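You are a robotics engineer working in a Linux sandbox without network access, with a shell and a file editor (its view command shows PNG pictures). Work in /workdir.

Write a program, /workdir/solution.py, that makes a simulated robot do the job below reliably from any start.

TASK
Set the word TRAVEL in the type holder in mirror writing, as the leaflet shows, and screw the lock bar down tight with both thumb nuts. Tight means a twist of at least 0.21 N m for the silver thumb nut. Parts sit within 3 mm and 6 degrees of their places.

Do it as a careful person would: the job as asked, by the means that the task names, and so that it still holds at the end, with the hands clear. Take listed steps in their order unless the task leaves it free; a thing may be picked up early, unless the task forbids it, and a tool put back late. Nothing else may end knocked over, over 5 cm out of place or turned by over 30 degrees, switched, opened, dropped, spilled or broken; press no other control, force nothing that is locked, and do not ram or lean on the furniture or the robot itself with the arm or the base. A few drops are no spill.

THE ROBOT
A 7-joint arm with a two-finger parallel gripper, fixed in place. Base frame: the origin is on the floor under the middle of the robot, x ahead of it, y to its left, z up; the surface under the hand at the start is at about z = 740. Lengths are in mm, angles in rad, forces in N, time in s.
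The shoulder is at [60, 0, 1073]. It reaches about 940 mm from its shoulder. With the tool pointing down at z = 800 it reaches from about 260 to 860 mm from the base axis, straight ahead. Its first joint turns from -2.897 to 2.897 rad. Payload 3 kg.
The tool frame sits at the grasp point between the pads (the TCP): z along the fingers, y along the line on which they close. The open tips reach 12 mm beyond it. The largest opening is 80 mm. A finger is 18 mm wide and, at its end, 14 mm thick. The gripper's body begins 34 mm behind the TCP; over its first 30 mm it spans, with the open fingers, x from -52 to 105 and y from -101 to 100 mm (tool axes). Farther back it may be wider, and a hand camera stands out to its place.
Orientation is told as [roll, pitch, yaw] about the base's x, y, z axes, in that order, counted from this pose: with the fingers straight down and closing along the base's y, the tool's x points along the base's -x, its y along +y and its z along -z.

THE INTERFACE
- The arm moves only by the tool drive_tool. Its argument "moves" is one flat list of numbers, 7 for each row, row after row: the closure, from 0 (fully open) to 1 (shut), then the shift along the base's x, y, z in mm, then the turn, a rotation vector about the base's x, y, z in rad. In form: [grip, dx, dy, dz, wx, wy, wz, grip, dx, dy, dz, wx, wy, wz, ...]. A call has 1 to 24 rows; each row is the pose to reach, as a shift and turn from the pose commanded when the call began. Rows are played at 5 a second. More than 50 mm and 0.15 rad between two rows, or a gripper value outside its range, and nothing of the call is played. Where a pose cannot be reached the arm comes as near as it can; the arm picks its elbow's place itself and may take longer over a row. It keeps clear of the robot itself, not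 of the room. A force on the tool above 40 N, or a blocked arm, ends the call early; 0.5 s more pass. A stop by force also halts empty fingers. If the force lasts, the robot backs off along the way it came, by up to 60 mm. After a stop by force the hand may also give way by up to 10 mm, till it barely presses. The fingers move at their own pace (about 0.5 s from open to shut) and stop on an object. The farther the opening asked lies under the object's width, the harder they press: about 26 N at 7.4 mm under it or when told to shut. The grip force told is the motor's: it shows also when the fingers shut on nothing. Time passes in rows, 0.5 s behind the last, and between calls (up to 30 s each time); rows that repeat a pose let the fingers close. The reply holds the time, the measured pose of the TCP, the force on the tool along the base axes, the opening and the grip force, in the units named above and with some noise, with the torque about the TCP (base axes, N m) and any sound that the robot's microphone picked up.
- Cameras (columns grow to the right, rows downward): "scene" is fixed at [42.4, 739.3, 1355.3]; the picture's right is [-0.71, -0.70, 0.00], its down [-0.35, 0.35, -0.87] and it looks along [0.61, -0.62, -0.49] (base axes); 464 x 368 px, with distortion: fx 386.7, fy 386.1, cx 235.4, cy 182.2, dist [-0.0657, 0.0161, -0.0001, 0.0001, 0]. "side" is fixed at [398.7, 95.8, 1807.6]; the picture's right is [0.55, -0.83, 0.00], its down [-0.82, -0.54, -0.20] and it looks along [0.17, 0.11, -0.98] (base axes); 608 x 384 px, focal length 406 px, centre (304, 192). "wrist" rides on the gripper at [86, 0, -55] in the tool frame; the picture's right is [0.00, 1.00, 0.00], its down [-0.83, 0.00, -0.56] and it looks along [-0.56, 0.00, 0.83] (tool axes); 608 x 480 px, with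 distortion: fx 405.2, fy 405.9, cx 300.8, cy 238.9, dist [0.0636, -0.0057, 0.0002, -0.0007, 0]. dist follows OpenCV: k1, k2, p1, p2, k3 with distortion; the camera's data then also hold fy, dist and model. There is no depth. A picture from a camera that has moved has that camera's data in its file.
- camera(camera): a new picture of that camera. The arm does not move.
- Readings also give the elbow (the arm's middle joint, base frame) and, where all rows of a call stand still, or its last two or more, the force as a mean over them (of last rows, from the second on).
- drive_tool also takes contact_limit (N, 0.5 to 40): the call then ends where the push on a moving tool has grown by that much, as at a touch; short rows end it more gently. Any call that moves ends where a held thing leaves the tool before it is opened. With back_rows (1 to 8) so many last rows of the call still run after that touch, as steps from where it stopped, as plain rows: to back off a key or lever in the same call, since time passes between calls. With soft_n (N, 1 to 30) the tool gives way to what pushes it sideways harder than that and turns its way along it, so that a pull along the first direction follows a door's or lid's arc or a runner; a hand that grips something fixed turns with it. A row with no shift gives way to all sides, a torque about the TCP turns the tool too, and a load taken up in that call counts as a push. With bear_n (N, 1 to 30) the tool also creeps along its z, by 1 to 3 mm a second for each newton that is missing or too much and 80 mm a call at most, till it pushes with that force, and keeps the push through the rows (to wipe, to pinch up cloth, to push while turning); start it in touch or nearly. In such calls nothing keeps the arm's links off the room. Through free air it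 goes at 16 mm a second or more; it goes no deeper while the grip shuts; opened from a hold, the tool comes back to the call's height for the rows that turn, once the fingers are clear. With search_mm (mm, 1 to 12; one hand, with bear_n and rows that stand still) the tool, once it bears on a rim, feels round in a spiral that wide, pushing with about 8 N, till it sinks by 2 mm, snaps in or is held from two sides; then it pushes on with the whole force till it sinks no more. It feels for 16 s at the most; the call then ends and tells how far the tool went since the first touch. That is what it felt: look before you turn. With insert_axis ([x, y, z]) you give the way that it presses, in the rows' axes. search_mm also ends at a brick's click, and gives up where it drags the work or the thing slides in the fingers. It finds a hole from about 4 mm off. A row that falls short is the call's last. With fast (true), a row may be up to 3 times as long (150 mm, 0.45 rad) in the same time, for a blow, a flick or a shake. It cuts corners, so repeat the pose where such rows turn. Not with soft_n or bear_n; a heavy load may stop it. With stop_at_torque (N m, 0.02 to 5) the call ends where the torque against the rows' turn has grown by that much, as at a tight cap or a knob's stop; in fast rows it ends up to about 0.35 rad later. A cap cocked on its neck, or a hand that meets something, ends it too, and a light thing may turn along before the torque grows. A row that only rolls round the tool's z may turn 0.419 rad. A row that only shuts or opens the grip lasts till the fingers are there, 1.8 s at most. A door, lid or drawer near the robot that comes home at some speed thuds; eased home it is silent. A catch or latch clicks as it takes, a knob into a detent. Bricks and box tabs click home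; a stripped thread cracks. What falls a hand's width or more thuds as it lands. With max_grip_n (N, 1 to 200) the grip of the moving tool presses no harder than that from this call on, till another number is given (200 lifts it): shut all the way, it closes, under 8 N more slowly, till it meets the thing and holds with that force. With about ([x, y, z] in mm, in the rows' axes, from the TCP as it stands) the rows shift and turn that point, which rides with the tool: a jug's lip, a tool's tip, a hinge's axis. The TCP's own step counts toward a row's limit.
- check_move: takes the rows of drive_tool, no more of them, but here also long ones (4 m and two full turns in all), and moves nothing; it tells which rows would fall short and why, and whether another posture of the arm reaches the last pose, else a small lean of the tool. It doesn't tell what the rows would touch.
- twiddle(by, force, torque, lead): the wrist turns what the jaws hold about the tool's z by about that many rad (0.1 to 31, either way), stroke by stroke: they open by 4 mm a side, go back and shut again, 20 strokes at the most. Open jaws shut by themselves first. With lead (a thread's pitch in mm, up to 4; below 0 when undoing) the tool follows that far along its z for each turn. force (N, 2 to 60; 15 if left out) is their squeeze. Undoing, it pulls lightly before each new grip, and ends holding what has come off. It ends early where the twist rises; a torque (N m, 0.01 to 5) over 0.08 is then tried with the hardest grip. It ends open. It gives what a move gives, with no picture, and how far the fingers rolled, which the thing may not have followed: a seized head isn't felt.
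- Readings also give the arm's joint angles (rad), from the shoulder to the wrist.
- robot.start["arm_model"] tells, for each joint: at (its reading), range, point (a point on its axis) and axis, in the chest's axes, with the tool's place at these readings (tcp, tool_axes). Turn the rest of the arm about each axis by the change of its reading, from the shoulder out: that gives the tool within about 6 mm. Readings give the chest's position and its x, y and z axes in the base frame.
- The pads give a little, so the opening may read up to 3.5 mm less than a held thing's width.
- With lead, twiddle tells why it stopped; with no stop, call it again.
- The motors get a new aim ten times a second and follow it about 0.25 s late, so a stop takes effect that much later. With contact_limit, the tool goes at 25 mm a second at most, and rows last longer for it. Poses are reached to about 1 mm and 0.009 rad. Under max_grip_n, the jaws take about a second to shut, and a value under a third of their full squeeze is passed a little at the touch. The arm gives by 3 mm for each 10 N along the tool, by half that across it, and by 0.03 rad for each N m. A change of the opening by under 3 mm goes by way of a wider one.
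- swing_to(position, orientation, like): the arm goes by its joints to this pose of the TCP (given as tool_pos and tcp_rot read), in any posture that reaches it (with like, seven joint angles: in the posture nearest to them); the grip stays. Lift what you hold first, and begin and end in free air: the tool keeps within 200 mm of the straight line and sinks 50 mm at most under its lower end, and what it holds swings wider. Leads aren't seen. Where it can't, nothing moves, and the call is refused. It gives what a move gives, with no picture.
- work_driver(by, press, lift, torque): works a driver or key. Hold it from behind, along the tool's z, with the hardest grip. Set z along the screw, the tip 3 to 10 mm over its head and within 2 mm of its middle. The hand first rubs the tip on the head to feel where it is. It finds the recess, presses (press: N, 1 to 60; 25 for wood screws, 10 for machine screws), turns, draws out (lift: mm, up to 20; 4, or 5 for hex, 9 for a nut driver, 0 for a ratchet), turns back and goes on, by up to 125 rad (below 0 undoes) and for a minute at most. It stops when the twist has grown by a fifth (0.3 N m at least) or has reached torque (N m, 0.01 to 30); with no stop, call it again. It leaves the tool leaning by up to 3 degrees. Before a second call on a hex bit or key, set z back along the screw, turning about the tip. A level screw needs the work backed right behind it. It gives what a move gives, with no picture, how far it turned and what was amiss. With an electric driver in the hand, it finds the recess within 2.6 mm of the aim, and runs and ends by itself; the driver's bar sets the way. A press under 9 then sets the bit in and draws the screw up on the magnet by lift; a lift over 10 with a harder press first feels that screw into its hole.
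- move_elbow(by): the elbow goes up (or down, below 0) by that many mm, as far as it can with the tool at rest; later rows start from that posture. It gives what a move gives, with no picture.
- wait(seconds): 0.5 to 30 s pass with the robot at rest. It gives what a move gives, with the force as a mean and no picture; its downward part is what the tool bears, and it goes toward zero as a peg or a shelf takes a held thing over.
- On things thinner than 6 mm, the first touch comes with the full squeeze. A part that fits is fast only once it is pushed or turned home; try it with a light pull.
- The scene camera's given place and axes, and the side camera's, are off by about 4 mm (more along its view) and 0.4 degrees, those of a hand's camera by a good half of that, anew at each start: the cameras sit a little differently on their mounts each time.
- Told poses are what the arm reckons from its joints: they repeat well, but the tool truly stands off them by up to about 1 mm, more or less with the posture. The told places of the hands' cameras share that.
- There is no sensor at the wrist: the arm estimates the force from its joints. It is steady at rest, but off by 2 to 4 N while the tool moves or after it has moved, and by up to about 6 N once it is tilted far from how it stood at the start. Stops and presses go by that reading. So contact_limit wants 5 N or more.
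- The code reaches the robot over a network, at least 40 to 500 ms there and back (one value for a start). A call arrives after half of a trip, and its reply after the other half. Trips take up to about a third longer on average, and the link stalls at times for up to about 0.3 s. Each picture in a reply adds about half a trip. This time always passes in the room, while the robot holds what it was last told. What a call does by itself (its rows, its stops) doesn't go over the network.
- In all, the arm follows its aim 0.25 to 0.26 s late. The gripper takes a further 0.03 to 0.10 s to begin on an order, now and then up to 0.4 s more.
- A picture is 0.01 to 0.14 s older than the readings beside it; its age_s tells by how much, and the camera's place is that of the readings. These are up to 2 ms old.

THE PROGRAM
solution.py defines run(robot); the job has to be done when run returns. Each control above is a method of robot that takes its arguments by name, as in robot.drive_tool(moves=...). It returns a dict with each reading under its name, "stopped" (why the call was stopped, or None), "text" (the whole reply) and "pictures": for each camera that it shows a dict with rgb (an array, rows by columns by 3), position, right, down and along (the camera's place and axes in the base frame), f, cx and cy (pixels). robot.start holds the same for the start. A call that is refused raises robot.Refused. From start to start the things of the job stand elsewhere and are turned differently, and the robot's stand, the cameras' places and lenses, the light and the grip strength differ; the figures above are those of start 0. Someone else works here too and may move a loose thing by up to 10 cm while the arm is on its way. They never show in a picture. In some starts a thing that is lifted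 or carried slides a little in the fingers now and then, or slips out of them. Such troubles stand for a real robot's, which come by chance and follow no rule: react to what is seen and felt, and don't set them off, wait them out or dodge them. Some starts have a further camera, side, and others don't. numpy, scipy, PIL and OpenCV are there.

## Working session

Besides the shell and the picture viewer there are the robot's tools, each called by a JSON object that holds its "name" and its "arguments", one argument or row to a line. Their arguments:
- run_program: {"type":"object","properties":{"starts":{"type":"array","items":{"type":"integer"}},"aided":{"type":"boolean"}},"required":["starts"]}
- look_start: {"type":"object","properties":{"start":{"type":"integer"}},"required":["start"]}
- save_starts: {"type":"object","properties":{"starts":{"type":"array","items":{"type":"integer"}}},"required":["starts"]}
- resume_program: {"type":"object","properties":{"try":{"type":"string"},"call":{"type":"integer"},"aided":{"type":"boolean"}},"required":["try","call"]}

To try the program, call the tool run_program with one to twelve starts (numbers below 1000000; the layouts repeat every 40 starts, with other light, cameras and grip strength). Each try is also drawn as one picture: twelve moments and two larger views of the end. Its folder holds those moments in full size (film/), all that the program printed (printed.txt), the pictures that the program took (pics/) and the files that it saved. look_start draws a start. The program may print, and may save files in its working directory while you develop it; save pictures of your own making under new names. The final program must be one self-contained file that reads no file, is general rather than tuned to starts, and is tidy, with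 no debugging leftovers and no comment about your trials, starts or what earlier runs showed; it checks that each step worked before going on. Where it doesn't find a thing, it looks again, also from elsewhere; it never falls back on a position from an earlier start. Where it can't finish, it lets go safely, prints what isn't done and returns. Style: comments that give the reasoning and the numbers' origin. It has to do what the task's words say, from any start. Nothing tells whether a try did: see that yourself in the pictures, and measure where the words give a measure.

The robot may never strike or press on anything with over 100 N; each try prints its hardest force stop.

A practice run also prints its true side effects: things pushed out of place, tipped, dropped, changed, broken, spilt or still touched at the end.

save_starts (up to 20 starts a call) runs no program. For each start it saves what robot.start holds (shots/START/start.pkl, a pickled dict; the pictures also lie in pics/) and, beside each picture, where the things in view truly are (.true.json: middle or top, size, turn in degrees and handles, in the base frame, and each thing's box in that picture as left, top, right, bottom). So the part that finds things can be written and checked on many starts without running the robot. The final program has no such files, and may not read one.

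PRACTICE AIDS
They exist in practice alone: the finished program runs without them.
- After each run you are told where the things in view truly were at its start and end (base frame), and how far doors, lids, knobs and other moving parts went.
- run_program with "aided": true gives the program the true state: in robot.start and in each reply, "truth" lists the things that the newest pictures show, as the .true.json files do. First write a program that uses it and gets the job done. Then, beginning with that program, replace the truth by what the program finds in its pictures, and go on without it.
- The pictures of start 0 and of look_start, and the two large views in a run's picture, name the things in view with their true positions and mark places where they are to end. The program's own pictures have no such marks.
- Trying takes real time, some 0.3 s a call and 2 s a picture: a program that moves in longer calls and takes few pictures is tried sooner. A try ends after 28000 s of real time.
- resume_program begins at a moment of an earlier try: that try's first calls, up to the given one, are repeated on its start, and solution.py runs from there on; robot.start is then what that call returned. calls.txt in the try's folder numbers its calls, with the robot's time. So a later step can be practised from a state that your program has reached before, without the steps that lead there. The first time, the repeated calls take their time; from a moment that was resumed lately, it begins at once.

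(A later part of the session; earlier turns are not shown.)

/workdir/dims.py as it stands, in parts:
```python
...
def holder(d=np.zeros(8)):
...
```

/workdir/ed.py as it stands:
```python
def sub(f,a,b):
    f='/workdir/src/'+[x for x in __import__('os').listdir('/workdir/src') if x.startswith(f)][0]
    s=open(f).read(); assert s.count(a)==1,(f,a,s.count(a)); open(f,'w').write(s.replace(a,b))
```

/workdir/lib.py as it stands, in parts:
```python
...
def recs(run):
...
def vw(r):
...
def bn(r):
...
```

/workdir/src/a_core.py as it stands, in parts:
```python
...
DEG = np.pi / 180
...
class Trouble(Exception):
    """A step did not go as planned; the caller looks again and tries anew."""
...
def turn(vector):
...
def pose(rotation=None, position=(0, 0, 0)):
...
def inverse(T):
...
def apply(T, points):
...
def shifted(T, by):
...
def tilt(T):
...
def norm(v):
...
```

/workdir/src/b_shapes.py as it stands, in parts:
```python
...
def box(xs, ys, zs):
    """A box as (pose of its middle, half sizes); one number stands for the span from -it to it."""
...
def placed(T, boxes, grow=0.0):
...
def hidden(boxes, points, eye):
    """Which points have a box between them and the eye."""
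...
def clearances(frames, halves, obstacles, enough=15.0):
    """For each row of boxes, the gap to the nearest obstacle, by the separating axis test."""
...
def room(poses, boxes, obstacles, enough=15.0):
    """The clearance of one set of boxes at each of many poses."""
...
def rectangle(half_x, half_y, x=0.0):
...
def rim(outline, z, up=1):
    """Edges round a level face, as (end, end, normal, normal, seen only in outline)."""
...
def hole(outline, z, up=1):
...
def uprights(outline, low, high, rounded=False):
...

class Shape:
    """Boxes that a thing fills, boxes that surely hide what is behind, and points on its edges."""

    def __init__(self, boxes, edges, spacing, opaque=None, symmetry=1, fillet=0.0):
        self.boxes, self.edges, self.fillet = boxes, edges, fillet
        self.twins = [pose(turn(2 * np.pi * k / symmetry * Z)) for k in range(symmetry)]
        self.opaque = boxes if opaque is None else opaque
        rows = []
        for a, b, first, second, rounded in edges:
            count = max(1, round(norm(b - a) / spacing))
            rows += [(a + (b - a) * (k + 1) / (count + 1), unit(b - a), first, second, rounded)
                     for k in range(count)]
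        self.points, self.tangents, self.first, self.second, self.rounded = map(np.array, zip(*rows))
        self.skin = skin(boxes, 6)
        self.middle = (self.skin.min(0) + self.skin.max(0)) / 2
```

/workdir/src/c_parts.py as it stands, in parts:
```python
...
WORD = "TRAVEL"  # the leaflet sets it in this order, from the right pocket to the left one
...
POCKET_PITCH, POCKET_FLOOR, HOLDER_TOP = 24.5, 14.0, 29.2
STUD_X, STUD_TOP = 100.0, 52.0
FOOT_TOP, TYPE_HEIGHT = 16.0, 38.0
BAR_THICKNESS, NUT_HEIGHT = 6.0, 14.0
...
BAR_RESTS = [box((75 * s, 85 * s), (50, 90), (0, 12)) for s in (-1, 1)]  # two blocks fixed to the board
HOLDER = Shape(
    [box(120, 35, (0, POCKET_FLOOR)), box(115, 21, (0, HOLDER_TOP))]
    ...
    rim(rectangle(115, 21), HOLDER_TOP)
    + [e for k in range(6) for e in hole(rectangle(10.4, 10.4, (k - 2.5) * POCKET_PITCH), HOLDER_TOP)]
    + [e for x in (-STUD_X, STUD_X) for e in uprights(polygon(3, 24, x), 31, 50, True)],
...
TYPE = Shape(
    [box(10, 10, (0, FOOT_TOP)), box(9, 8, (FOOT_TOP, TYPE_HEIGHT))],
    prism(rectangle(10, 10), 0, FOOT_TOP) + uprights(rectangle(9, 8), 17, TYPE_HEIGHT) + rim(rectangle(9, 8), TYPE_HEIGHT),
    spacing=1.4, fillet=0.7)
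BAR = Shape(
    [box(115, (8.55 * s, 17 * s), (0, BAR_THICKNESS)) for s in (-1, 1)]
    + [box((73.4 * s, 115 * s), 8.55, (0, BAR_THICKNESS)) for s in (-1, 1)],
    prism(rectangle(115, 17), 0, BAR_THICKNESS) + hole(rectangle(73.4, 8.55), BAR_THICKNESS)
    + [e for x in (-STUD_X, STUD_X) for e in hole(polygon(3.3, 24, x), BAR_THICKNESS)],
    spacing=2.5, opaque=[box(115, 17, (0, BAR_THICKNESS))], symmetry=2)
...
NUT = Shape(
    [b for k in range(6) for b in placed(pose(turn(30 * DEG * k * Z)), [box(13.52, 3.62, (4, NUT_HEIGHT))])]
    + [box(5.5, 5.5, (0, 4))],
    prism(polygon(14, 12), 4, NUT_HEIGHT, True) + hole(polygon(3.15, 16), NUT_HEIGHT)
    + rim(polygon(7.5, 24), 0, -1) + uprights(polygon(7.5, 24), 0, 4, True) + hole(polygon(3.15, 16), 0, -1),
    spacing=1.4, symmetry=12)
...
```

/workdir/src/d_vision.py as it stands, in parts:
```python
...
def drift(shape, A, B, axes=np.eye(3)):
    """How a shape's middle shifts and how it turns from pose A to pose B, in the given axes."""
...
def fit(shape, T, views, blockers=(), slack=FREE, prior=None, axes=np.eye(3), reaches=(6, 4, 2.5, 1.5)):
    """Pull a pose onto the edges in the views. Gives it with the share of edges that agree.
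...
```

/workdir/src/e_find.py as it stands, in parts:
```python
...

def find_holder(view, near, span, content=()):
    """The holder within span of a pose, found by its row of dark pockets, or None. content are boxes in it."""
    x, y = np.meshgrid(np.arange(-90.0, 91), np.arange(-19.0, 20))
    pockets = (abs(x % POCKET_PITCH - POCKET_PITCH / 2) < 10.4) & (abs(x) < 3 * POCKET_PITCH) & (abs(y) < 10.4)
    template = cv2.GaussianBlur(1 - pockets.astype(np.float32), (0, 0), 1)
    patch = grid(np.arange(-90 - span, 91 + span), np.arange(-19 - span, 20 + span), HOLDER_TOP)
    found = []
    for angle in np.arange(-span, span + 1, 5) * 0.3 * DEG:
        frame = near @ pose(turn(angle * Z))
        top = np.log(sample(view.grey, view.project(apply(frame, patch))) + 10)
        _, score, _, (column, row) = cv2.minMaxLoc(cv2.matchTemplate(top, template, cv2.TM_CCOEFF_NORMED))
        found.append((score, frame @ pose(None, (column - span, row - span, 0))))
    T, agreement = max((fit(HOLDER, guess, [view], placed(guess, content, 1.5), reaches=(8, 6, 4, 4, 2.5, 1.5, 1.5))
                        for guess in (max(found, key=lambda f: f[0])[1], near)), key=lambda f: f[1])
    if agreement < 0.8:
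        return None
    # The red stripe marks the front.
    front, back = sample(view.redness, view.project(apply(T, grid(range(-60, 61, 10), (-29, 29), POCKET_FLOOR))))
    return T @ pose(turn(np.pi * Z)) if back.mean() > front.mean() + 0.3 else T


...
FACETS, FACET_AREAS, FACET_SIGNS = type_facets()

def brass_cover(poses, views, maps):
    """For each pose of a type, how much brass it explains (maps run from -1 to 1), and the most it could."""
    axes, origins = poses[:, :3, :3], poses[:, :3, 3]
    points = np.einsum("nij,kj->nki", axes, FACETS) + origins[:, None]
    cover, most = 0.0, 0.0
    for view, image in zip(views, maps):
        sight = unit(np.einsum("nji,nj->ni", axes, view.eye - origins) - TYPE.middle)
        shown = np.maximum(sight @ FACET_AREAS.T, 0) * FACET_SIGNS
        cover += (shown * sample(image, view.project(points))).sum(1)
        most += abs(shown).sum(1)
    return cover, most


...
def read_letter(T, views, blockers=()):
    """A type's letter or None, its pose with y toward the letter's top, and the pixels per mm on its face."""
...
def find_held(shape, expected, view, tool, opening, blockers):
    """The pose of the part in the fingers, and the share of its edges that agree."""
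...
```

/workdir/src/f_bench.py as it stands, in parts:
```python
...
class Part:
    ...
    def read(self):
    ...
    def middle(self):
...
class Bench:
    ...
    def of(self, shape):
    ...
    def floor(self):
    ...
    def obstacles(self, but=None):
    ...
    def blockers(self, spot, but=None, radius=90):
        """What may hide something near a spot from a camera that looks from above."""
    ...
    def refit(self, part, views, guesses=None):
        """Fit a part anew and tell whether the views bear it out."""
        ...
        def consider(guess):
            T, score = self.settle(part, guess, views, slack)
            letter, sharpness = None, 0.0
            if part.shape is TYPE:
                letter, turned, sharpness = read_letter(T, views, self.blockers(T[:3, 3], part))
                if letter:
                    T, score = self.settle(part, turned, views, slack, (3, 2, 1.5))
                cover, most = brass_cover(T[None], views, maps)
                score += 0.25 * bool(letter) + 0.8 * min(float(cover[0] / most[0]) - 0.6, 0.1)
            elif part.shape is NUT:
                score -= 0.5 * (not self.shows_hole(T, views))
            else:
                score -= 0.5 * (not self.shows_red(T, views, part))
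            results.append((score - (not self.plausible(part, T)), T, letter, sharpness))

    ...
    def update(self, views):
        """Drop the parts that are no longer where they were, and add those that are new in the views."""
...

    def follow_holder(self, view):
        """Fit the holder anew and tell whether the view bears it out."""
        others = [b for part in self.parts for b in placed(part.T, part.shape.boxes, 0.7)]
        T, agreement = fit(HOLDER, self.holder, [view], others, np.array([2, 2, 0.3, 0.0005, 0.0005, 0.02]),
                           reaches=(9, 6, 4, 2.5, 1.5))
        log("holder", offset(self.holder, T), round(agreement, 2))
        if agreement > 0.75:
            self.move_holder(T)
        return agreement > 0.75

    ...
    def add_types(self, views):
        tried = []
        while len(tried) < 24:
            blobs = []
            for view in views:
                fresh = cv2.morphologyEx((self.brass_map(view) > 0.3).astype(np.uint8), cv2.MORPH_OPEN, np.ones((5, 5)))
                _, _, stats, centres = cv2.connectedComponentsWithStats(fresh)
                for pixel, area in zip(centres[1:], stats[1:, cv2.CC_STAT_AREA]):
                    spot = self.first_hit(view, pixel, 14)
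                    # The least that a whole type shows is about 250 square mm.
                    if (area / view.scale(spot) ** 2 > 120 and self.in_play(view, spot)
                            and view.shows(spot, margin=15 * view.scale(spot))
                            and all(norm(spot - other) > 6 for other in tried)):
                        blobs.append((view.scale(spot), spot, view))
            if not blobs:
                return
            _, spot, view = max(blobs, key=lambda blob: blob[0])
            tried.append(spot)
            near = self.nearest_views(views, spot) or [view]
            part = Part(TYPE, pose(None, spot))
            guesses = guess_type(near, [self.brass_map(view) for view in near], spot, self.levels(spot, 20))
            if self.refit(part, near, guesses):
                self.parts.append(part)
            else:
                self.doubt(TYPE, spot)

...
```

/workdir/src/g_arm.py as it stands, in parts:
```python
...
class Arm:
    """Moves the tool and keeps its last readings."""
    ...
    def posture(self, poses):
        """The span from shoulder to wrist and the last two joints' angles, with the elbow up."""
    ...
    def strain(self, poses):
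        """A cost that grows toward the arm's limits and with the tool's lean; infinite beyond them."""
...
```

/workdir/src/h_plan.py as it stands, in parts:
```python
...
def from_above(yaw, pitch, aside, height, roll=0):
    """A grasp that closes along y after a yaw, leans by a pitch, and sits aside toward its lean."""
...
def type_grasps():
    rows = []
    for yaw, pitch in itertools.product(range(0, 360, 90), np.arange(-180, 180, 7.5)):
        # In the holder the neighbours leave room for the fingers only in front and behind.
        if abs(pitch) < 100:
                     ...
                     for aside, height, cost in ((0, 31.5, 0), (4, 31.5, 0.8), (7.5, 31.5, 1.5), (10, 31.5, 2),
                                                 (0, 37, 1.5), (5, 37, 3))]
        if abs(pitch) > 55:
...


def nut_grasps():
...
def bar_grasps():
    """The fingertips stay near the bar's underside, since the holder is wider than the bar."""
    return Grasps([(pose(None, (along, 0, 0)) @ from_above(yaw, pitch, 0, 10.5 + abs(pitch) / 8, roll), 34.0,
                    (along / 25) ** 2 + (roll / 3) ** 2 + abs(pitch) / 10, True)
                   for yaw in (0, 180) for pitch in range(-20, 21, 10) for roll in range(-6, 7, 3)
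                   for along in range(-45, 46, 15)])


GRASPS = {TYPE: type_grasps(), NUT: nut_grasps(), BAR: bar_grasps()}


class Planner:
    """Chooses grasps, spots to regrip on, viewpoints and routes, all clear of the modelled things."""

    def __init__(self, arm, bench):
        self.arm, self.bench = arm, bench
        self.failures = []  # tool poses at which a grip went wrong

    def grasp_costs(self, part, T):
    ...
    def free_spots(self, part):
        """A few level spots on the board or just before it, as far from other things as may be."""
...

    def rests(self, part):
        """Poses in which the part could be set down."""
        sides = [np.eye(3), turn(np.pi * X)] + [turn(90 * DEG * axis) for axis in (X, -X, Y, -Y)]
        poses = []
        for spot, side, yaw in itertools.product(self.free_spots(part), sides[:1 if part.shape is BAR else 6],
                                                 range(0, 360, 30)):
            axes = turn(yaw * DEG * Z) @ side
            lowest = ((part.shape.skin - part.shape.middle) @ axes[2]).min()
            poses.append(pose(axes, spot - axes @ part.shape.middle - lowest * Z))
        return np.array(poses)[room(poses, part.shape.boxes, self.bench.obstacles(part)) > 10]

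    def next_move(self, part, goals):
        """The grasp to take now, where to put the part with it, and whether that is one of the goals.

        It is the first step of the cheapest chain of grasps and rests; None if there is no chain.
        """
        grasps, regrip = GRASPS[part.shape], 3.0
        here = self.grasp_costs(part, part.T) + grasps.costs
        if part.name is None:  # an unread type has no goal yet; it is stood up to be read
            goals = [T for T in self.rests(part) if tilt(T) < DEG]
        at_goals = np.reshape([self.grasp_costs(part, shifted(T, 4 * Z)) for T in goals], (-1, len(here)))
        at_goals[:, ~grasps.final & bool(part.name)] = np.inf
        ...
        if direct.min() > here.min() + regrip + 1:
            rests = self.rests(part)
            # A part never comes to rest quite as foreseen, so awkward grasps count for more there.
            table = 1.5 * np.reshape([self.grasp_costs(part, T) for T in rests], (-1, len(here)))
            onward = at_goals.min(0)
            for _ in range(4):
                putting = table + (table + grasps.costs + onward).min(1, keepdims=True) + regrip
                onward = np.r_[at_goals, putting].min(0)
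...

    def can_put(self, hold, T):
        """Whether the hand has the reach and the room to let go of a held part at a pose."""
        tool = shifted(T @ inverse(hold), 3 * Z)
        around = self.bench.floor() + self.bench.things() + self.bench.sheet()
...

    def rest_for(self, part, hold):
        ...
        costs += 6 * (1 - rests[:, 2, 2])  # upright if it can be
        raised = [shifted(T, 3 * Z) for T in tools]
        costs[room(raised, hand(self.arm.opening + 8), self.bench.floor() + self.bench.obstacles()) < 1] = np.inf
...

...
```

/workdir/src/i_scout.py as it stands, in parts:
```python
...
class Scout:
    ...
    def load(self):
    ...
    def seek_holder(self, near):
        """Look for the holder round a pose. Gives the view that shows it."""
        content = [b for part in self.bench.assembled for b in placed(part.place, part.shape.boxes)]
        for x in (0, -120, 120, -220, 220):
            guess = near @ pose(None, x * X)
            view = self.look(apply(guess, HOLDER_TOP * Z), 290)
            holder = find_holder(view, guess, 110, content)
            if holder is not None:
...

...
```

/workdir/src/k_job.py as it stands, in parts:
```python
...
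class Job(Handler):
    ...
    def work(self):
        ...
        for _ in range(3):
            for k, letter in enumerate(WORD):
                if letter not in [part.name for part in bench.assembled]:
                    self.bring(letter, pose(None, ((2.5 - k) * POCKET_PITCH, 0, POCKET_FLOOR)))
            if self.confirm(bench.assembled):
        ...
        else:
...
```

```bash
cd /workdir && cat > dm.py <<'E'
from lib import *
D=[]
for run in ('007_start1','009_start6','016_start1','017_start1','017_start6'):
    prev=None;n=0
    for i,r in enumerate(recs(run)):
        first=prev is None or not prev['held']; prev=r
        if not r['held'] or r['held'][0] or r['opening']<3 or not first: continue
        E=r['T']@r['held'][2]
        if tilt(E)>.5: continue
        t=min(r['truth'],key=lambda t:norm(np.array(t['centre'])-apply(E,TYPE.middle)))
        D.append((E,vw(r),r['T'],r['opening'],t['centre'],run[-1]))
def mk(a,h,sx,sy,H,r,o):
    return Shape([box(a,a,(0,h)),box(sx,sy,(h,H))],rim(rectangle(a,a),0,-1)+uprights(rectangle(a,a),0,h)+[e[:4]+(o,) for e in rim(rectangle(a,a),h)]+uprights(rectangle(sx,sy),17,H)+rim(rectangle(sx,sy),H),spacing=1.4,fillet=r)
S=np.array([d[5] for d in D])
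def stats(Ts):
    e=np.array([apply(T,TYPE.middle)-d[4] for T,d in zip(Ts,D)])
    for s in '16': e[S==s]-=e[S==s].mean(0)
    return e.std(0),np.mean([drift(TYPE,d[0],T,d[2][:3,:3])[[0,2]] for T,d in zip(Ts,D)],0)
print('none',stats([d[0] for d in D]))
for p in ((9.75,15.2,8.65,7.85,38,0,False),(10,16,9,8,38,.7,False),(10,16,9,8,38,.7,True),(10,16,9,8,38,1.,True),(10,15.4,9,8,38,.9,False)):
    s=mk(*p); R=[find_held(s,E,v,T,o,[]) for E,v,T,o,_,_ in D]
    print(p,*stats([r[0] for r in R]),np.percentile([r[1] for r in R],[0,50]),flush=True)
E
python3 dm.py
```

```text
none (array([0.38, 0.93, 0.53]), array([0., 0.]))
(9.75, 15.2, 8.65, 7.85, 38, 0, False) [0.42 0.65 0.6 ] [-0.37  0.1 ] [0.53 0.8 ]
(10, 16, 9, 8, 38, 0.7, False) [0.37 0.68 0.93] [-0.63  0.49] [0.59 0.81]
(10, 16, 9, 8, 38, 0.7, True) [0.38 1.84 0.96] [-0.98  0.36] [0.58 0.81]
(10, 16, 9, 8, 38, 1.0, True) [0.34 0.62 0.79] [-0.49  0.4 ] [0.58 0.81]
(10, 15.4, 9, 8, 38, 0.9, False) [0.35 0.64 0.77] [-0.45  0.21] [0.59 0.82]
```

```bash
cd /workdir && cat > q.py <<'E'
from ed import sub
sub('c_','FOOT_TOP, TYPE_HEIGHT = 16.0, 38.0','FOOT_TOP, TYPE_HEIGHT = 15.5, 38.0')
sub('c_','fillet=0.7','fillet=0.9')
open('lib.py','a').write('''
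class FakeRobot:
    def __init__(s,n=1): s.start=pickle.load(open(f'shots/{n}/start.pkl','rb'))
def pl(r,n=1):
    a=Arm(FakeRobot(n)); a.T=r['T']; a.opening=r['opening']; b=bn(r); return a,b,Planner(a,b)
''')
E
python3 q.py; cat > q.py <<'E'
from lib import *
R=recs('017_start1'); a,b,P=pl(R[40])
p=[x for x in b.parts if x.name=='E'][0]; G=GRASPS[TYPE]
print(p.T, b.z)
def show(T):
    tools=T@G.poses; c=P.grasp_costs(p,T); st=a.strain(tools); lean=180-np.arccos(tools[:,2,2])/DEG; rel=180-np.arccos(G.poses[:,2,2].clip(-1,1))/DEG
    gaps=clearances(G.frames,G.halves,placed(inverse(T),b.floor()+b.obstacles(p)),8.)
    for k in np.where((lean<60)&(rel<61)&(abs(norm(G.poses[:,:2,3])-10)<.1))[0]: print(k,'lean %.0f rel %.0f strain %.1f gap %.1f cost %.1f'%(lean[k],rel[k],st[k],gaps[k],c[k]),np.array(a.posture(tools[k])))
show(p.T); m=P.next_move(p,[b.holder@pose(None,(-36.75,0,14))]); print(m); show(m[1])
E
python3 q.py
```

```text
[[  0.48   0.06  -0.88 522.7 ]
 [  0.88  -0.03   0.48 440.63]
 [  0.    -1.    -0.07 749.97]
 [  0.     0.     0.     1.  ]] 739.764567825645
293 lean 34 rel 60 strain 0.6 gap 2.9 cost 1.3 [541.71   0.45  -1.5 ]
301 lean 42 rel 52 strain 0.9 gap 3.0 cost 1.6 [544.16   0.47  -1.43]
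307 lean 49 rel 45 strain 1.2 gap 2.9 cost 1.9 [548.34   0.51  -1.36]
313 lean 57 rel 38 strain 2.1 gap -6.2 cost inf [554.22   0.56  -1.29]
829 lean 57 rel 38 strain 3.9 gap -39.9 cost inf [554.22   0.56   1.85]
835 lean 49 rel 45 strain 2.4 gap -27.2 cost inf [548.34   0.51   1.78]
841 lean 42 rel 52 strain 1.5 gap -14.1 cost inf [544.16   0.47   1.71]
847 lean 34 rel 60 strain 0.7 gap -0.3 cost inf [541.71   0.45   1.64]
(np.int64(261), array([[  0.5 ,  -0.  ,  -0.87, 522.45],
       [  0.87,   0.  ,   0.5 , 440.5 ],
       [  0.  ,  -1.  ,   0.  , 749.76],
       [  0.  ,   0.  ,   0.  ,   1.  ]]), np.False_)
293 lean 30 rel 60 strain 0.4 gap 5.1 cost 0.7 [543.46   0.46  -1.53]
301 lean 38 rel 52 strain 0.7 gap 5.0 cost 0.9 [545.37   0.48  -1.45]
307 lean 45 rel 45 strain 1.0 gap 5.2 cost 1.2 [548.99   0.51  -1.38]
313 lean 52 rel 38 strain 1.4 gap 0.9 cost 9.7 [554.29   0.56  -1.32]
319 lean 60 rel 30 strain 3.3 gap -8.0 cost inf [561.21   0.62  -1.26]
823 lean 60 rel 30 strain inf gap -44.9 cost inf [561.21   0.62   1.88]
829 lean 52 rel 38 strain 2.9 gap -30.8 cost inf [554.29   0.56   1.82]
835 lean 45 rel 45 strain 2.1 gap -18.0 cost inf [548.99   0.51   1.76]
841 lean 38 rel 52 strain 1.2 gap -4.5 cost inf [545.37   0.48   1.69]
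847 lean 30 rel 60 strain 0.4 gap 5.1 cost 0.7 [543.46   0.46   1.62]
```

```bash
cd /workdir && cat > q.py <<'E'
from ed import sub
sub('h_','''(0, 37, 1.5), (5, 37, 3))]''','''(0, 37, 1.5), (5, 37, 3), (10, 36, 4))]''')
sub('h_','''from_above(yaw, pitch, 0, 10.5 + abs(pitch) / 8, roll), 34.0,
                    (along / 25) ** 2 + (roll / 3) ** 2 + abs(pitch) / 10, True)
                   for yaw in (0, 180) for pitch in range(-20, 21, 10) for roll in range(-6, 7, 3)
                   for along in range(-45, 46, 15)])''','''from_above(yaw, pitch, 0, 10.5 + rise + abs(pitch) / 8, roll),
                    34.0, (along / 25) ** 2 + (roll / 3) ** 2 + abs(pitch) / 10 + rise, True)
                   for yaw in (0, 180) for pitch in range(-20, 21, 10) for roll in range(-6, 7, 3)
                   for along in range(-45, 46, 15) for rise in (0, 3)])''')
sub('h_','''GRASPS = {TYPE: type_grasps(), NUT: nut_grasps(), BAR: bar_grasps()}
''','''GRASPS = {TYPE: type_grasps(), NUT: nut_grasps(), BAR: bar_grasps()}

# The ways in which a part can rest, each followed by tilts from which it settles that way when let go.
# Near the bench the hand can lean only 33 degrees one way and 48 the other, which is short of a quarter turn.
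ATTITUDES = {TYPE: [[0 * X, 11 * X, -11 * X, 11 * Y, -11 * Y], [95 * X, 110 * X], [-95 * X, -110 * X],
                    [93 * Y, 110 * Y], [-93 * Y, -110 * Y]],
             NUT: [[0 * X, 11 * X, 20 * X], [90 * X, 101 * X], [180 * X]],
             BAR: [[0 * X]]}
''')
s=open('src/h_plan.py').read()
a=s.index('    def rests('); b=s.index('    def next_move')
s=s[:a]+'''    def rests(self, part):
        """Poses in which the part could be let go, and for each the index of the one that it settles in."""
        shape, obstacles = part.shape, self.bench.obstacles(part)
        groups = [[self.bench.board @ BAR_HOME @ twin] for twin in BAR.twins if shape is BAR]
        for spot, tilts, yaw in itertools.product(self.free_spots(part), ATTITUDES[shape], range(0, 360, 30)):
            turns = [turn(yaw * DEG * Z) @ turn(vector * DEG) for vector in tilts]
            groups.append([pose(axes, spot - axes @ shape.middle - ((shape.skin - shape.middle) @ axes[2]).min() * Z)
                           for axes in turns])
        poses, settled = [], []
        for group in groups:
            if room(shifted(group[0], 9 * Z), shape.boxes, obstacles) > 8:
                poses, settled = poses + group, settled + [len(poses)] * len(group)
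        if not poses:
            raise Trouble(f"there is no spot to set {part} down")
        return np.array(poses), settled

'''+s[b:]
s=s.replace("for T in self.rests(part) if tilt(T) < DEG]","for T in self.rests(part)[0] if tilt(T) < 20 * DEG]")
s=s.replace("            rests = self.rests(part)\n","            rests, settled = self.rests(part)\n").replace("        rests = self.rests(part)\n","        rests, _ = self.rests(part)\n")
s=s.replace("(table + grasps.costs + onward).min(1, keepdims=True)","(table + grasps.costs + onward).min(1, keepdims=True)[settled]")
s=s.replace("np.reshape([self.grasp_costs(part, T) for T in rests], (-1, len(here)))","np.array([self.grasp_costs(part, T) for T in rests])")
s=s.replace("np.reshape([self.grasp_costs(part, shifted(T, 4 * Z)) for T in goals], (-1, len(here)))","np.array([self.grasp_costs(part, shifted(T, 4 * bool(part.name) * Z)) for T in goals])")
s=s.replace("raised = [shifted(T, 3 * Z)","raised = [shifted(T, 4 * Z)").replace("tool = shifted(T @ inverse(hold), 3 * Z)","tool = shifted(T @ inverse(hold), 6 * Z)")
open('src/h_plan.py','w').write(s)
sub('c_','''HOLDER = Shape(''','''BAR_HOME = pose(None, (0, 70, 12))
HOLDER = Shape(''')
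sub('b_','''class Shape:''','''def placed_edges(T, edges):
    return [(apply(T, a), apply(T, b), T[:3, :3] @ first, T[:3, :3] @ second, rounded)
            for a, b, first, second, rounded in edges]


class Shape:''')
sub('f_','''        others = [b for part in self.parts for b in placed(part.T, part.shape.boxes, 0.7)]
        T, agreement = fit(HOLDER, self.holder,''','''        others = [b for part in self.parts if part.place is None for b in placed(part.T, part.shape.boxes, 0.7)]
        T, agreement = fit(self.assembly(), self.holder,''')
sub('f_','''    def follow_holder(self, view):''','''    def assembly(self):
        """The holder as one shape with the tops of the parts in it, which hide most of its own edges."""
        edges, opaque = list(HOLDER.edges), list(HOLDER.opaque)
        for part in self.assembled:
            top = 2 * part.shape.middle[2]
            edges += placed_edges(part.place, [e for e in part.shape.edges if min(e[0][2], e[1][2]) > top - 0.1])
            opaque += placed(part.place, part.shape.boxes)
        return Shape(opaque, edges, 3.0)

    def follow_holder(self, view):''')
sub('e_','''def find_holder(view, near, span, content=()):
    """The holder within span of a pose, found by its row of dark pockets, or None. content are boxes in it."""''','''def find_holder(view, near, span, shape=HOLDER):
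    """The holder within span of a pose, found by its row of dark pockets, or None."""''')
sub('e_','fit(HOLDER, guess, [view], placed(guess, content, 1.5), reaches','fit(shape, guess, [view], reaches')
sub('i_','''        content = [b for part in self.bench.assembled for b in placed(part.place, part.shape.boxes)]
''','')
sub('i_','110, content)','110, self.bench.assembly())')
sub('e_','def brass_cover(poses, views, maps):','def brass_cover(poses, views, maps, blockers=()):')
sub('e_','0) * FACET_SIGNS\n','0) * FACET_SIGNS * ~hidden(blockers, points, view.eye)\n')
sub('e_','cover, most = 0.0, 0.0','cover, most = 0.0, 1e-9')
sub('f_','''                letter, turned, sharpness = read_letter(T, views, self.blockers(T[:3, 3], part))
''','''                blockers = self.blockers(T[:3, 3], part)
                letter, turned, sharpness = read_letter(T, views, blockers)
''')
sub('f_','brass_cover(T[None], views, maps)','brass_cover(T[None], views, maps, blockers)')
sub('f_','''            if self.refit(part, near, guesses):
''','''            guesses += [T for T in self.holder @ POCKETS if norm(apply(T, TYPE.middle) - spot) < 35]
            if self.refit(part, near, guesses):
''')
sub('c_','''STUD_X, STUD_TOP''','''POCKETS = np.array([pose(None, ((2.5 - k) * POCKET_PITCH, 0, POCKET_FLOOR)) for k in range(6)])
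STUD_X, STUD_TOP''')
sub('c_','for k in range(6) for e in hole(rectangle(10.4, 10.4, (k - 2.5) * POCKET_PITCH), HOLDER_TOP)]','for x in POCKETS[:, 0, 3] for e in hole(rectangle(10.4, 10.4, x), HOLDER_TOP)]')
sub('k_','''for k, letter in enumerate(WORD):''','for letter, pocket in zip(WORD, POCKETS):')
sub('k_','pose(None, ((2.5 - k) * POCKET_PITCH, 0, POCKET_FLOOR))','pocket')
sub('j_','-40.0 *','-45.0 *')
E
python3 q.py; cat > q.py <<'E'
from lib import *
R=recs('017_start1'); a,b,P=pl(R[40])
p=[x for x in b.parts if x.name=='E'][0]
def chain(p,goals):
    for _ in range(5):
        t=time.time(); m=P.next_move(p,goals)
        if m is None: print('NONE'); return
        G=GRASPS[p.shape].poses[m[0]]; print('  %.1fs'%(time.time()-t),G[:3,3],'lean %.0f->%.0f'%(180-tilt(p.T@G)/DEG,180-tilt(m[1]@G)/DEG),'t%.0f'%(tilt(m[1])/DEG),m[1][:3,3],m[2],P.grasp_costs(p,p.T)[m[0]].round(1),P.grasp_costs(p,m[1])[m[0]].round(1))
        if m[2]: return
        rs,st=P.rests(p); p.T=rs[st[int(np.argmin([abs(r-m[1]).sum() for r in rs]))]]
chain(p,[b.holder@POCKETS[4]])
print('upside-down type'); p.T=pose(turn(np.pi*X),(520,300,b.z+38)); chain(p,[b.holder@POCKETS[4]])
b.parts.remove(p)
n=b.of(NUT)[0]; g=[b.holder@pose(None,(100,0,42))@t for t in NUT.twins]
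print('upside-down nut'); n.T=pose(turn(np.pi*X),(590,60,b.z+24)); chain(n,g)
for i in (82,84): bn(R[i]).follow_holder(vw(R[i]))
R=recs('017_start6'); b=bn(R[81]); b.update([vw(R[81]),vw(R[82])]); print([(p.name,p.middle) for p in b.parts if p.name=='V'],b.doubts)
E
python3 q.py
```

```text
  6.9s [ -0.  -10.   31.5] lean 49->34 t11 [507.81 286.86 741.67] False 1.9 0.7
  0.1s [ 0.   0.  31.5] lean 0->0 t0 [665.15 206.32 764.19] True 0.1 0.3
upside-down type
  7.0s [0. 0. 9.] lean 45->25 t110 [514.93 174.54 761.22] False 1.1 0.8
  6.9s [10.  -0.  31.5] lean 48->34 t11 [509.14 451.81 741.67] False 1.4 0.7
  0.0s [ 0.   0.  31.5] lean 0->0 t0 [665.15 206.32 764.19] True 0.1 0.3
upside-down nut
NONE
holder [ 0.08  0.18 -0.5   0.    0.   -0.  ] 0.43
holder [ 0.02  0.45 -0.54  0.    0.   -0.  ] 0.44
[('V', array([614.75,  31.5 , 782.72]))] []
```

```bash
cd /workdir && wc -l src/*.py && cat build.sh && cat src/a_core.py src/b_shapes.py src/c_parts.py
```

```text
   109 src/a_core.py
   122 src/b_shapes.py
   111 src/c_parts.py
   162 src/d_vision.py
   263 src/e_find.py
   352 src/f_bench.py
    97 src/g_arm.py
   207 src/h_plan.py
   150 src/i_scout.py
   168 src/j_job.py
   107 src/k_job.py
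    62 src/t_dev.py
    40 src/t_survey.py
    13 src/t_x1.py
  1963 total
#!/bin/bash
cd /workdir
cat src/[a-m]_*.py > solution.py
for x in "$@"; do cat src/t_$x.py >> solution.py; done
python3 -c "import solution" && wc -l solution.py
"""Set TRAVEL in the type holder, lay the lock bar on and tighten both thumb nuts.

The program keeps a box model of the bench and fits it to the edges in the hand camera's
pictures. Every part is measured just before it is gripped, again in the fingers and once more
where it was put. A part that cannot go to its place from where it lies (on its side, leaning,
hemmed in) is first set down on a free spot and gripped anew.

Lengths are in mm, angles in rad. Poses are 4 x 4 matrices in the base frame. The frames of
board, holder, bar and types have x to the right and y away as seen from the holder's front,
and their origin in the middle of the underside.
"""
import itertools

import cv2
import numpy as np
from scipy.spatial.transform import Rotation

DEG = np.pi / 180
X, Y, Z = np.eye(3)


class Trouble(Exception):
    """A step did not go as planned; the caller looks again and tries anew."""


class Missing(Trouble):
    """A thing was not found, even after looking everywhere."""


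# ---------------------------------------------------------------- poses

def turn(vector):
    return cv2.Rodrigues(np.asarray(vector, float))[0]


def turn_vector(matrix):
    return Rotation.from_matrix(matrix).as_rotvec()


def pose(rotation=None, position=(0, 0, 0)):
    T = np.eye(4)
    if rotation is not None:
        T[:3, :3] = rotation
    T[:3, 3] = position
    return T


def inverse(T):
    return pose(T[:3, :3].T, -T[:3, 3] @ T[:3, :3])


def apply(T, points):
    return np.asarray(points, float) @ T[:3, :3].T + T[:3, 3]


def local(T, points):
    return (np.asarray(points, float) - T[:3, 3]) @ T[:3, :3]


def shifted(T, by):
    return pose(T[:3, :3], T[:3, 3] + by)


def nudged(T, step):
    """T after a shift (step[:3]) and a turn (step[3:]), both in its own axes."""
    return T @ pose(turn(step[3:]), step[:3])


def offset(A, B):
    """The step that nudges A into B."""
    D = inverse(A) @ B
    return np.r_[D[:3, 3], turn_vector(D[:3, :3])]


def apart(A, B):
    """Distance and angle between two poses."""
    step = offset(A, B)
    return norm(step[:3]), norm(step[3:])


def heading(T):
    return np.arctan2(T[1, 0], T[0, 0])


def tilt(T):
    return np.arccos(np.clip(T[2, 2], -1, 1))


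def norm(v):
    return np.linalg.norm(v, axis=-1)


def unit(v):
    return v / np.maximum(norm(v), 1e-9)[..., None]


def wrapped(angle, around=0.0):
    return (angle - around + np.pi) % (2 * np.pi) - np.pi + around


def swing(a, b):
    """Rotation vector of the shortest turn from direction a to direction b."""
    axis = np.cross(a, b)
    return unit(axis) * np.arctan2(norm(axis), a @ b)


def grid(xs, ys, z):
    """Points on a level plane, as rows of y by columns of x."""
    return np.stack(np.broadcast_arrays(np.asarray(xs)[None], np.asarray(ys)[:, None], z), -1)


# ---------------------------------------------------------------- shapes

def box(xs, ys, zs):
    """A box as (pose of its middle, half sizes); one number stands for the span from -it to it."""
    low, high = np.array([(-s, s) if np.isscalar(s) else s for s in (xs, ys, zs)], float).T
    return pose(None, (low + high) / 2), abs(high - low) / 2


def placed(T, boxes, grow=0.0):
    return [(T @ middle, half + grow) for middle, half in boxes]


def distance_to(boxes, points):
    """Distance from each point to the nearest box, below zero inside one."""
    nearest = np.full(points.shape[:-1], np.inf)
    for middle, half in boxes:
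        out = abs(local(middle, points)) - half
        nearest = np.minimum(nearest, norm(np.maximum(out, 0)) + np.minimum(out.max(-1), 0))
    return nearest


def hidden(boxes, points, eye):
    """Which points have a box between them and the eye."""
    result = np.zeros(points.shape[:-1], bool)
    for middle, half in boxes:
        start = local(middle, eye)
        ray = local(middle, points) - start + 1e-9
        a, b = (-half - start) / ray, (half - start) / ray
        enter, leave = np.minimum(a, b).max(-1), np.maximum(a, b).min(-1)
        result |= (enter < leave) & (enter < 1) & (leave > 0)
    return result


def stacked(boxes):
    return tuple(np.array(column) for column in zip(*boxes))


def clearances(frames, halves, obstacles, enough=15.0):
    """For each row of boxes, the gap to the nearest obstacle, by the separating axis test."""
    halves = np.broadcast_to(halves, frames.shape[:2] + (3,))
    middles, radii = frames[..., :3, 3].copy(), norm(halves)
    gaps = np.full(frames.shape[:2], enough)
    for middle, half in obstacles:
        near = (distance_to([(middle, half)], middles) - radii < enough) & (gaps.min(1, keepdims=True) > 0)
        seen = inverse(middle) @ frames[near]
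        own = seen[:, :3, :3].transpose(0, 2, 1)
        crossed = unit(np.cross(own[:, :, None], np.eye(3)).reshape(-1, 9, 3))
        axes = np.concatenate([own, np.broadcast_to(np.eye(3), own.shape), crossed], 1)
        along = abs(axes @ seen[:, :3])
        split = along[..., 3] - (along[..., :3] * halves[near][:, None]).sum(2) - abs(axes) @ half
        gaps[near] = np.minimum(gaps[near], split.max(1))
    return gaps.min(1)


def room(poses, boxes, obstacles, enough=15.0):
    """The clearance of one set of boxes at each of many poses."""
    frames, halves = stacked(boxes)
    return clearances(np.reshape(poses, (-1, 1, 4, 4)) @ frames, halves, obstacles, enough)


def skin(boxes, spacing):
    """Points spread over the surfaces of boxes, corners and edges included."""
    clouds = []
    for middle, half in boxes:
        ticks = [np.linspace(-1, 1, int(2 * h / spacing) + 2) for h in half]
        points = np.array(list(itertools.product(*ticks)))
        clouds.append(apply(middle, points[abs(points).max(1) == 1] * half))
    return np.concatenate(clouds)


def rectangle(half_x, half_y, x=0.0):
    return np.array([(-1, -1), (1, -1), (1, 1), (-1, 1)]) * (half_x, half_y) + (x, 0)


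def polygon(radius, sides, x=0.0):
    angles = (np.arange(sides) + 0.5) * 2 * np.pi / sides
    return radius * np.c_[np.cos(angles), np.sin(angles)] + (x, 0)


def rim(outline, z, up=1):
    """Edges round a level face, as (end, end, normal, normal, seen only in outline)."""
    corners = np.c_[outline, np.full(len(outline), z)]
    return [(a, b, up * Z, unit(np.cross(b - a, Z)), False)
            for a, b in zip(corners, np.roll(corners, -1, 0))]


def hole(outline, z, up=1):
    return [(a, b, face, face, False) for a, b, face, _, _ in rim(outline, z, up)]


def uprights(outline, low, high, rounded=False):
    sides = rim(outline, low)
    return [(after[0], after[0] + (high - low) * Z, before[3], after[3], rounded)
            for before, after in zip(sides[-1:] + sides[:-1], sides)]


def prism(outline, low, high, rounded=False):
    return rim(outline, low, -1) + uprights(outline, low, high, rounded) + rim(outline, high)


def placed_edges(T, edges):
    return [(apply(T, a), apply(T, b), T[:3, :3] @ first, T[:3, :3] @ second, rounded)
            for a, b, first, second, rounded in edges]


class Shape:
    """Boxes that a thing fills, boxes that surely hide what is behind, and points on its edges."""

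    def __init__(self, boxes, edges, spacing, opaque=None, symmetry=1, fillet=0.0):
        self.boxes, self.edges, self.fillet = boxes, edges, fillet
        self.twins = [pose(turn(2 * np.pi * k / symmetry * Z)) for k in range(symmetry)]
        self.opaque = boxes if opaque is None else opaque
        rows = []
        for a, b, first, second, rounded in edges:
            count = max(1, round(norm(b - a) / spacing))
            rows += [(a + (b - a) * (k + 1) / (count + 1), unit(b - a), first, second, rounded)
                     for k in range(count)]
        self.points, self.tangents, self.first, self.second, self.rounded = map(np.array, zip(*rows))
        self.skin = skin(boxes, 6)
        self.middle = (self.skin.min(0) + self.skin.max(0)) / 2


# ---------------------------------------------------------------- the things, as measured in close pictures

WORD = "TRAVEL"  # the leaflet sets it in this order, from the right pocket to the left one
BENCH_Z = 740.0  # from the task; the true height is taken from the holder once that is seen
BOARD_THICKNESS = 10.0
BOARD_HALF = np.array([340.0, 140.0])
POCKET_PITCH, POCKET_FLOOR, HOLDER_TOP = 24.5, 14.0, 29.2
POCKETS = np.array([pose(None, ((2.5 - k) * POCKET_PITCH, 0, POCKET_FLOOR)) for k in range(6)])
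STUD_X, STUD_TOP = 100.0, 52.0
FOOT_TOP, TYPE_HEIGHT = 15.5, 38.0
BAR_THICKNESS, NUT_HEIGHT = 6.0, 14.0
THREAD_START, NUT_SEAT = 42.0, 36.0  # a nut's underside where the thread takes it, and on the bar; found by touch

BAR_RESTS = [box((75 * s, 85 * s), (50, 90), (0, 12)) for s in (-1, 1)]  # two blocks fixed to the board
BAR_HOME = pose(None, (0, 70, 12))
HOLDER = Shape(
    [box(120, 35, (0, POCKET_FLOOR)), box(115, 21, (0, HOLDER_TOP))]
    + [box((x - 3, x + 3), 3, (0, STUD_TOP)) for x in (-STUD_X, STUD_X)],
    rim(rectangle(115, 21), HOLDER_TOP)
    + [e for x in POCKETS[:, 0, 3] for e in hole(rectangle(10.4, 10.4, x), HOLDER_TOP)]
    + [e for x in (-STUD_X, STUD_X) for e in uprights(polygon(3, 24, x), 31, 50, True)],
    spacing=3.0, opaque=[box(115, 21, (0, HOLDER_TOP))])
TYPE = Shape(
    [box(10, 10, (0, FOOT_TOP)), box(9, 8, (FOOT_TOP, TYPE_HEIGHT))],
    prism(rectangle(10, 10), 0, FOOT_TOP) + uprights(rectangle(9, 8), 17, TYPE_HEIGHT) + rim(rectangle(9, 8), TYPE_HEIGHT),
    spacing=1.4, fillet=0.9)
BAR = Shape(
    [box(115, (8.55 * s, 17 * s), (0, BAR_THICKNESS)) for s in (-1, 1)]
    + [box((73.4 * s, 115 * s), 8.55, (0, BAR_THICKNESS)) for s in (-1, 1)],
    prism(rectangle(115, 17), 0, BAR_THICKNESS) + hole(rectangle(73.4, 8.55), BAR_THICKNESS)
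    + [e for x in (-STUD_X, STUD_X) for e in hole(polygon(3.3, 24, x), BAR_THICKNESS)],
    spacing=2.5, opaque=[box(115, 17, (0, BAR_THICKNESS))], symmetry=2)
# Six slabs from flat to flat make up the twelve-sided head; the boss is below it.
NUT = Shape(
    [b for k in range(6) for b in placed(pose(turn(30 * DEG * k * Z)), [box(13.52, 3.62, (4, NUT_HEIGHT))])]
    + [box(5.5, 5.5, (0, 4))],
    prism(polygon(14, 12), 4, NUT_HEIGHT, True) + hole(polygon(3.15, 16), NUT_HEIGHT)
    + rim(polygon(7.5, 24), 0, -1) + uprights(polygon(7.5, 24), 0, 4, True) + hole(polygon(3.15, 16), 0, -1),
    spacing=1.4, symmetry=12)

# The A3 sheet leans back at 63 degrees. Its frame has x along its foot and y up the sheet.
LEAFLET_LEAN = pose(turn(63 * DEG * X))
LEAFLET_HALF, LEAFLET_LENGTH, LEAFLET_COLUMN = 210.0, 297.0, 101.0

# The letters as they show on the types' faces, 0.6 mm to a character. F and K are spares.
GLYPH_NAMES, GLYPH_STEP = "TRAVELFK", 0.6
GLYPH_ART = """
   ...............   |        ...........  |         ...         |   ...       ....... |
 .++++++++++++++++.  |     ..+++++++++++.. |        .+++.        | .++++.     .++++++. |
 .+#++++####+++++++. |    .++#+++++####+.  |       .+###+.       |  .+#+.     .+####+. |
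 .++....+###+. ..++. |    +###+.  .+###.   |       .#####.       |   +++       +####.  |
 .++   .+###+   .++. |   .+##+.   .+###.   |       +###+++.      |   .++.     .+###+   |
 ...   .+###+    ..  |   .###+.   .+###.   |      .+###+++.      |    ++.     .####.   |
  .    .+###+        |   .###+.   .+###.   |      .###+..+.      |    .++.   .+###+.   |
       .+###+        |   .+##+.   .+###.   |     .+###+ .++.     |    .++.   .+###.    |
       .+###+        |    +###+.  .+###.   |     .+###. .++.     |     +++  .+###+.    |
       .+###+        |    .+###++++####.   |     +###+.  .++     |     .++. .+###.     |
       .+###+        |     .+###+++####.   |    .+###+....++.    |      ++..+###+.     |
       .+###+        |     .+###+..+###.   |    .#####++++#+.    |      .++.+###+      |
       .+###+        |     .###+. .+###.   |   .+###+++++++++.   |      .+++###+.      |
       .+###+        |    .+###.  .+###.   |   .+###.     .++.   |       ++####+.      |
       .+###+        |   .+###+.  .+###.   |   +###+.      .++   |       .+###+.       |
       .+###+.       |   +####.   .+###.   |  .+###+       .++.  |        +###+.       |
      ..+###+..      | ..+###+   ..+###+.  |  .####+.      .+++. |        .###+        |
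     ..++###++..     |..+###+.   .++##++.. | .+####+.     .++#+. |        .+#+.        |
     .....+....      | ......    ........  | ........      ..... |         .+.         |
     .............   |            ......   |    .............    |  .....     ........ |
   .++++++++++++++.  |          .++++++++. |   .+++++++++++++.   | ..++++.   .+++++++. |
   .+++++++++###+..  |          ..+####+.  |   .++....++###++.   |  ..+#+.    .+####+. |
   .++.    .+###+.   |            .+###.   |   .+.    .+###+.    |    .+++     .###+.  |
   .+.      +###+    |            .+###.   |   .+.     .###+.    |     .+++.   .###+.  |
    ..      +###+    |            .+###.   |   ..      +###+     |      .+++.  .###+.  |
      ..    +###+.   |            .+###.   |           +###+.    |        +++. .###+.  |
      ...  .+###+.   |            .+###.   |     ...   +###+.    |        .+#+..###+.  |
     .+++...+###+.   |            .+###.   |     .+.. .+###+     |       .+###++###+.  |
     .+#++++####+.   |            .+###.   |     .+++++####+     |       .#########+.  |
     .+++...+###+.   |            .+###.   |     .+++++####+     |      .+###+++###+.  |
      ...  .+###+.   |            .+###.   |     .++...+###+     |     .+###+...###+.  |
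       .   .+###+.   |            .+##+.   |     ...  .+###+     |    .+####+  .###+.  |
   ..      .+###+.   |   ...      .+##+.   |          .+###+     |    .####+.  .###+.  |
  .+.      .+###+.   |   .+.      .+##+.   |          .+###+     |   .+###+.   .###+.  |
  .++.     .+###+.   |   .++.     .+###.   |          .+###+     |  .+###+.    .###+.  |
  .+++......+###+.   |   .+++.....+####+.  |         ..####+.    |..+####.   ..+####.. |
  .++#++++++####++.  |   .+++++++++####++. |        .++####++.   |.++###+.   .++####++ |
   ................  |    ...............  |        ......+..    | ......    ......... |
"""
GLYPH_CELLS = np.array([[[" .+#".index(c) for c in cell] for cell in line.split("|")[:4]]
                        for line in GLYPH_ART.strip("\n").split("\n")], np.float32)
GLYPHS = {name: np.pad(np.split(GLYPH_CELLS, 2)[k // 4][:, k % 4], 1) for k, name in enumerate(GLYPH_NAMES)}

DOWN = np.diag([-1.0, 1.0, -1.0])  # the tool's axes at roll = pitch = yaw = 0


def fingers(opening):
    """The fingers in the tool's frame: the pad, the slanting part and the root of each."""
    steps = [(9, 0, 14, (-6, 12)), (9.5, 0.5, 19, (-14, -6)), (10, 6, 26, (-34, -14))]
    return [box(half, (side * (opening / 2 + inner), side * (opening / 2 + outer)), zs)
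            for side in (-1, 1) for half, inner, outer, zs in steps]


# Body, rear box, camera, its stalk and the wrist, measured in the scene camera, with 2.5 mm to spare.
HAND_BODY = placed(np.eye(4), [box((-25, 22), 102, (-110, -34)), box((-55, -25), 17, (-83, -46)),
                               (pose(turn(-34 * DEG * Y), (94, 0, -66)), np.array([13, 14, 13])),
                               box((22, 85), 6, (-100, -68)), box(25, 102, (-155, -110)),
                               box(50, 50, (-290, -110))], 2.5)


def hand(opening):
    return fingers(opening) + HAND_BODY
```

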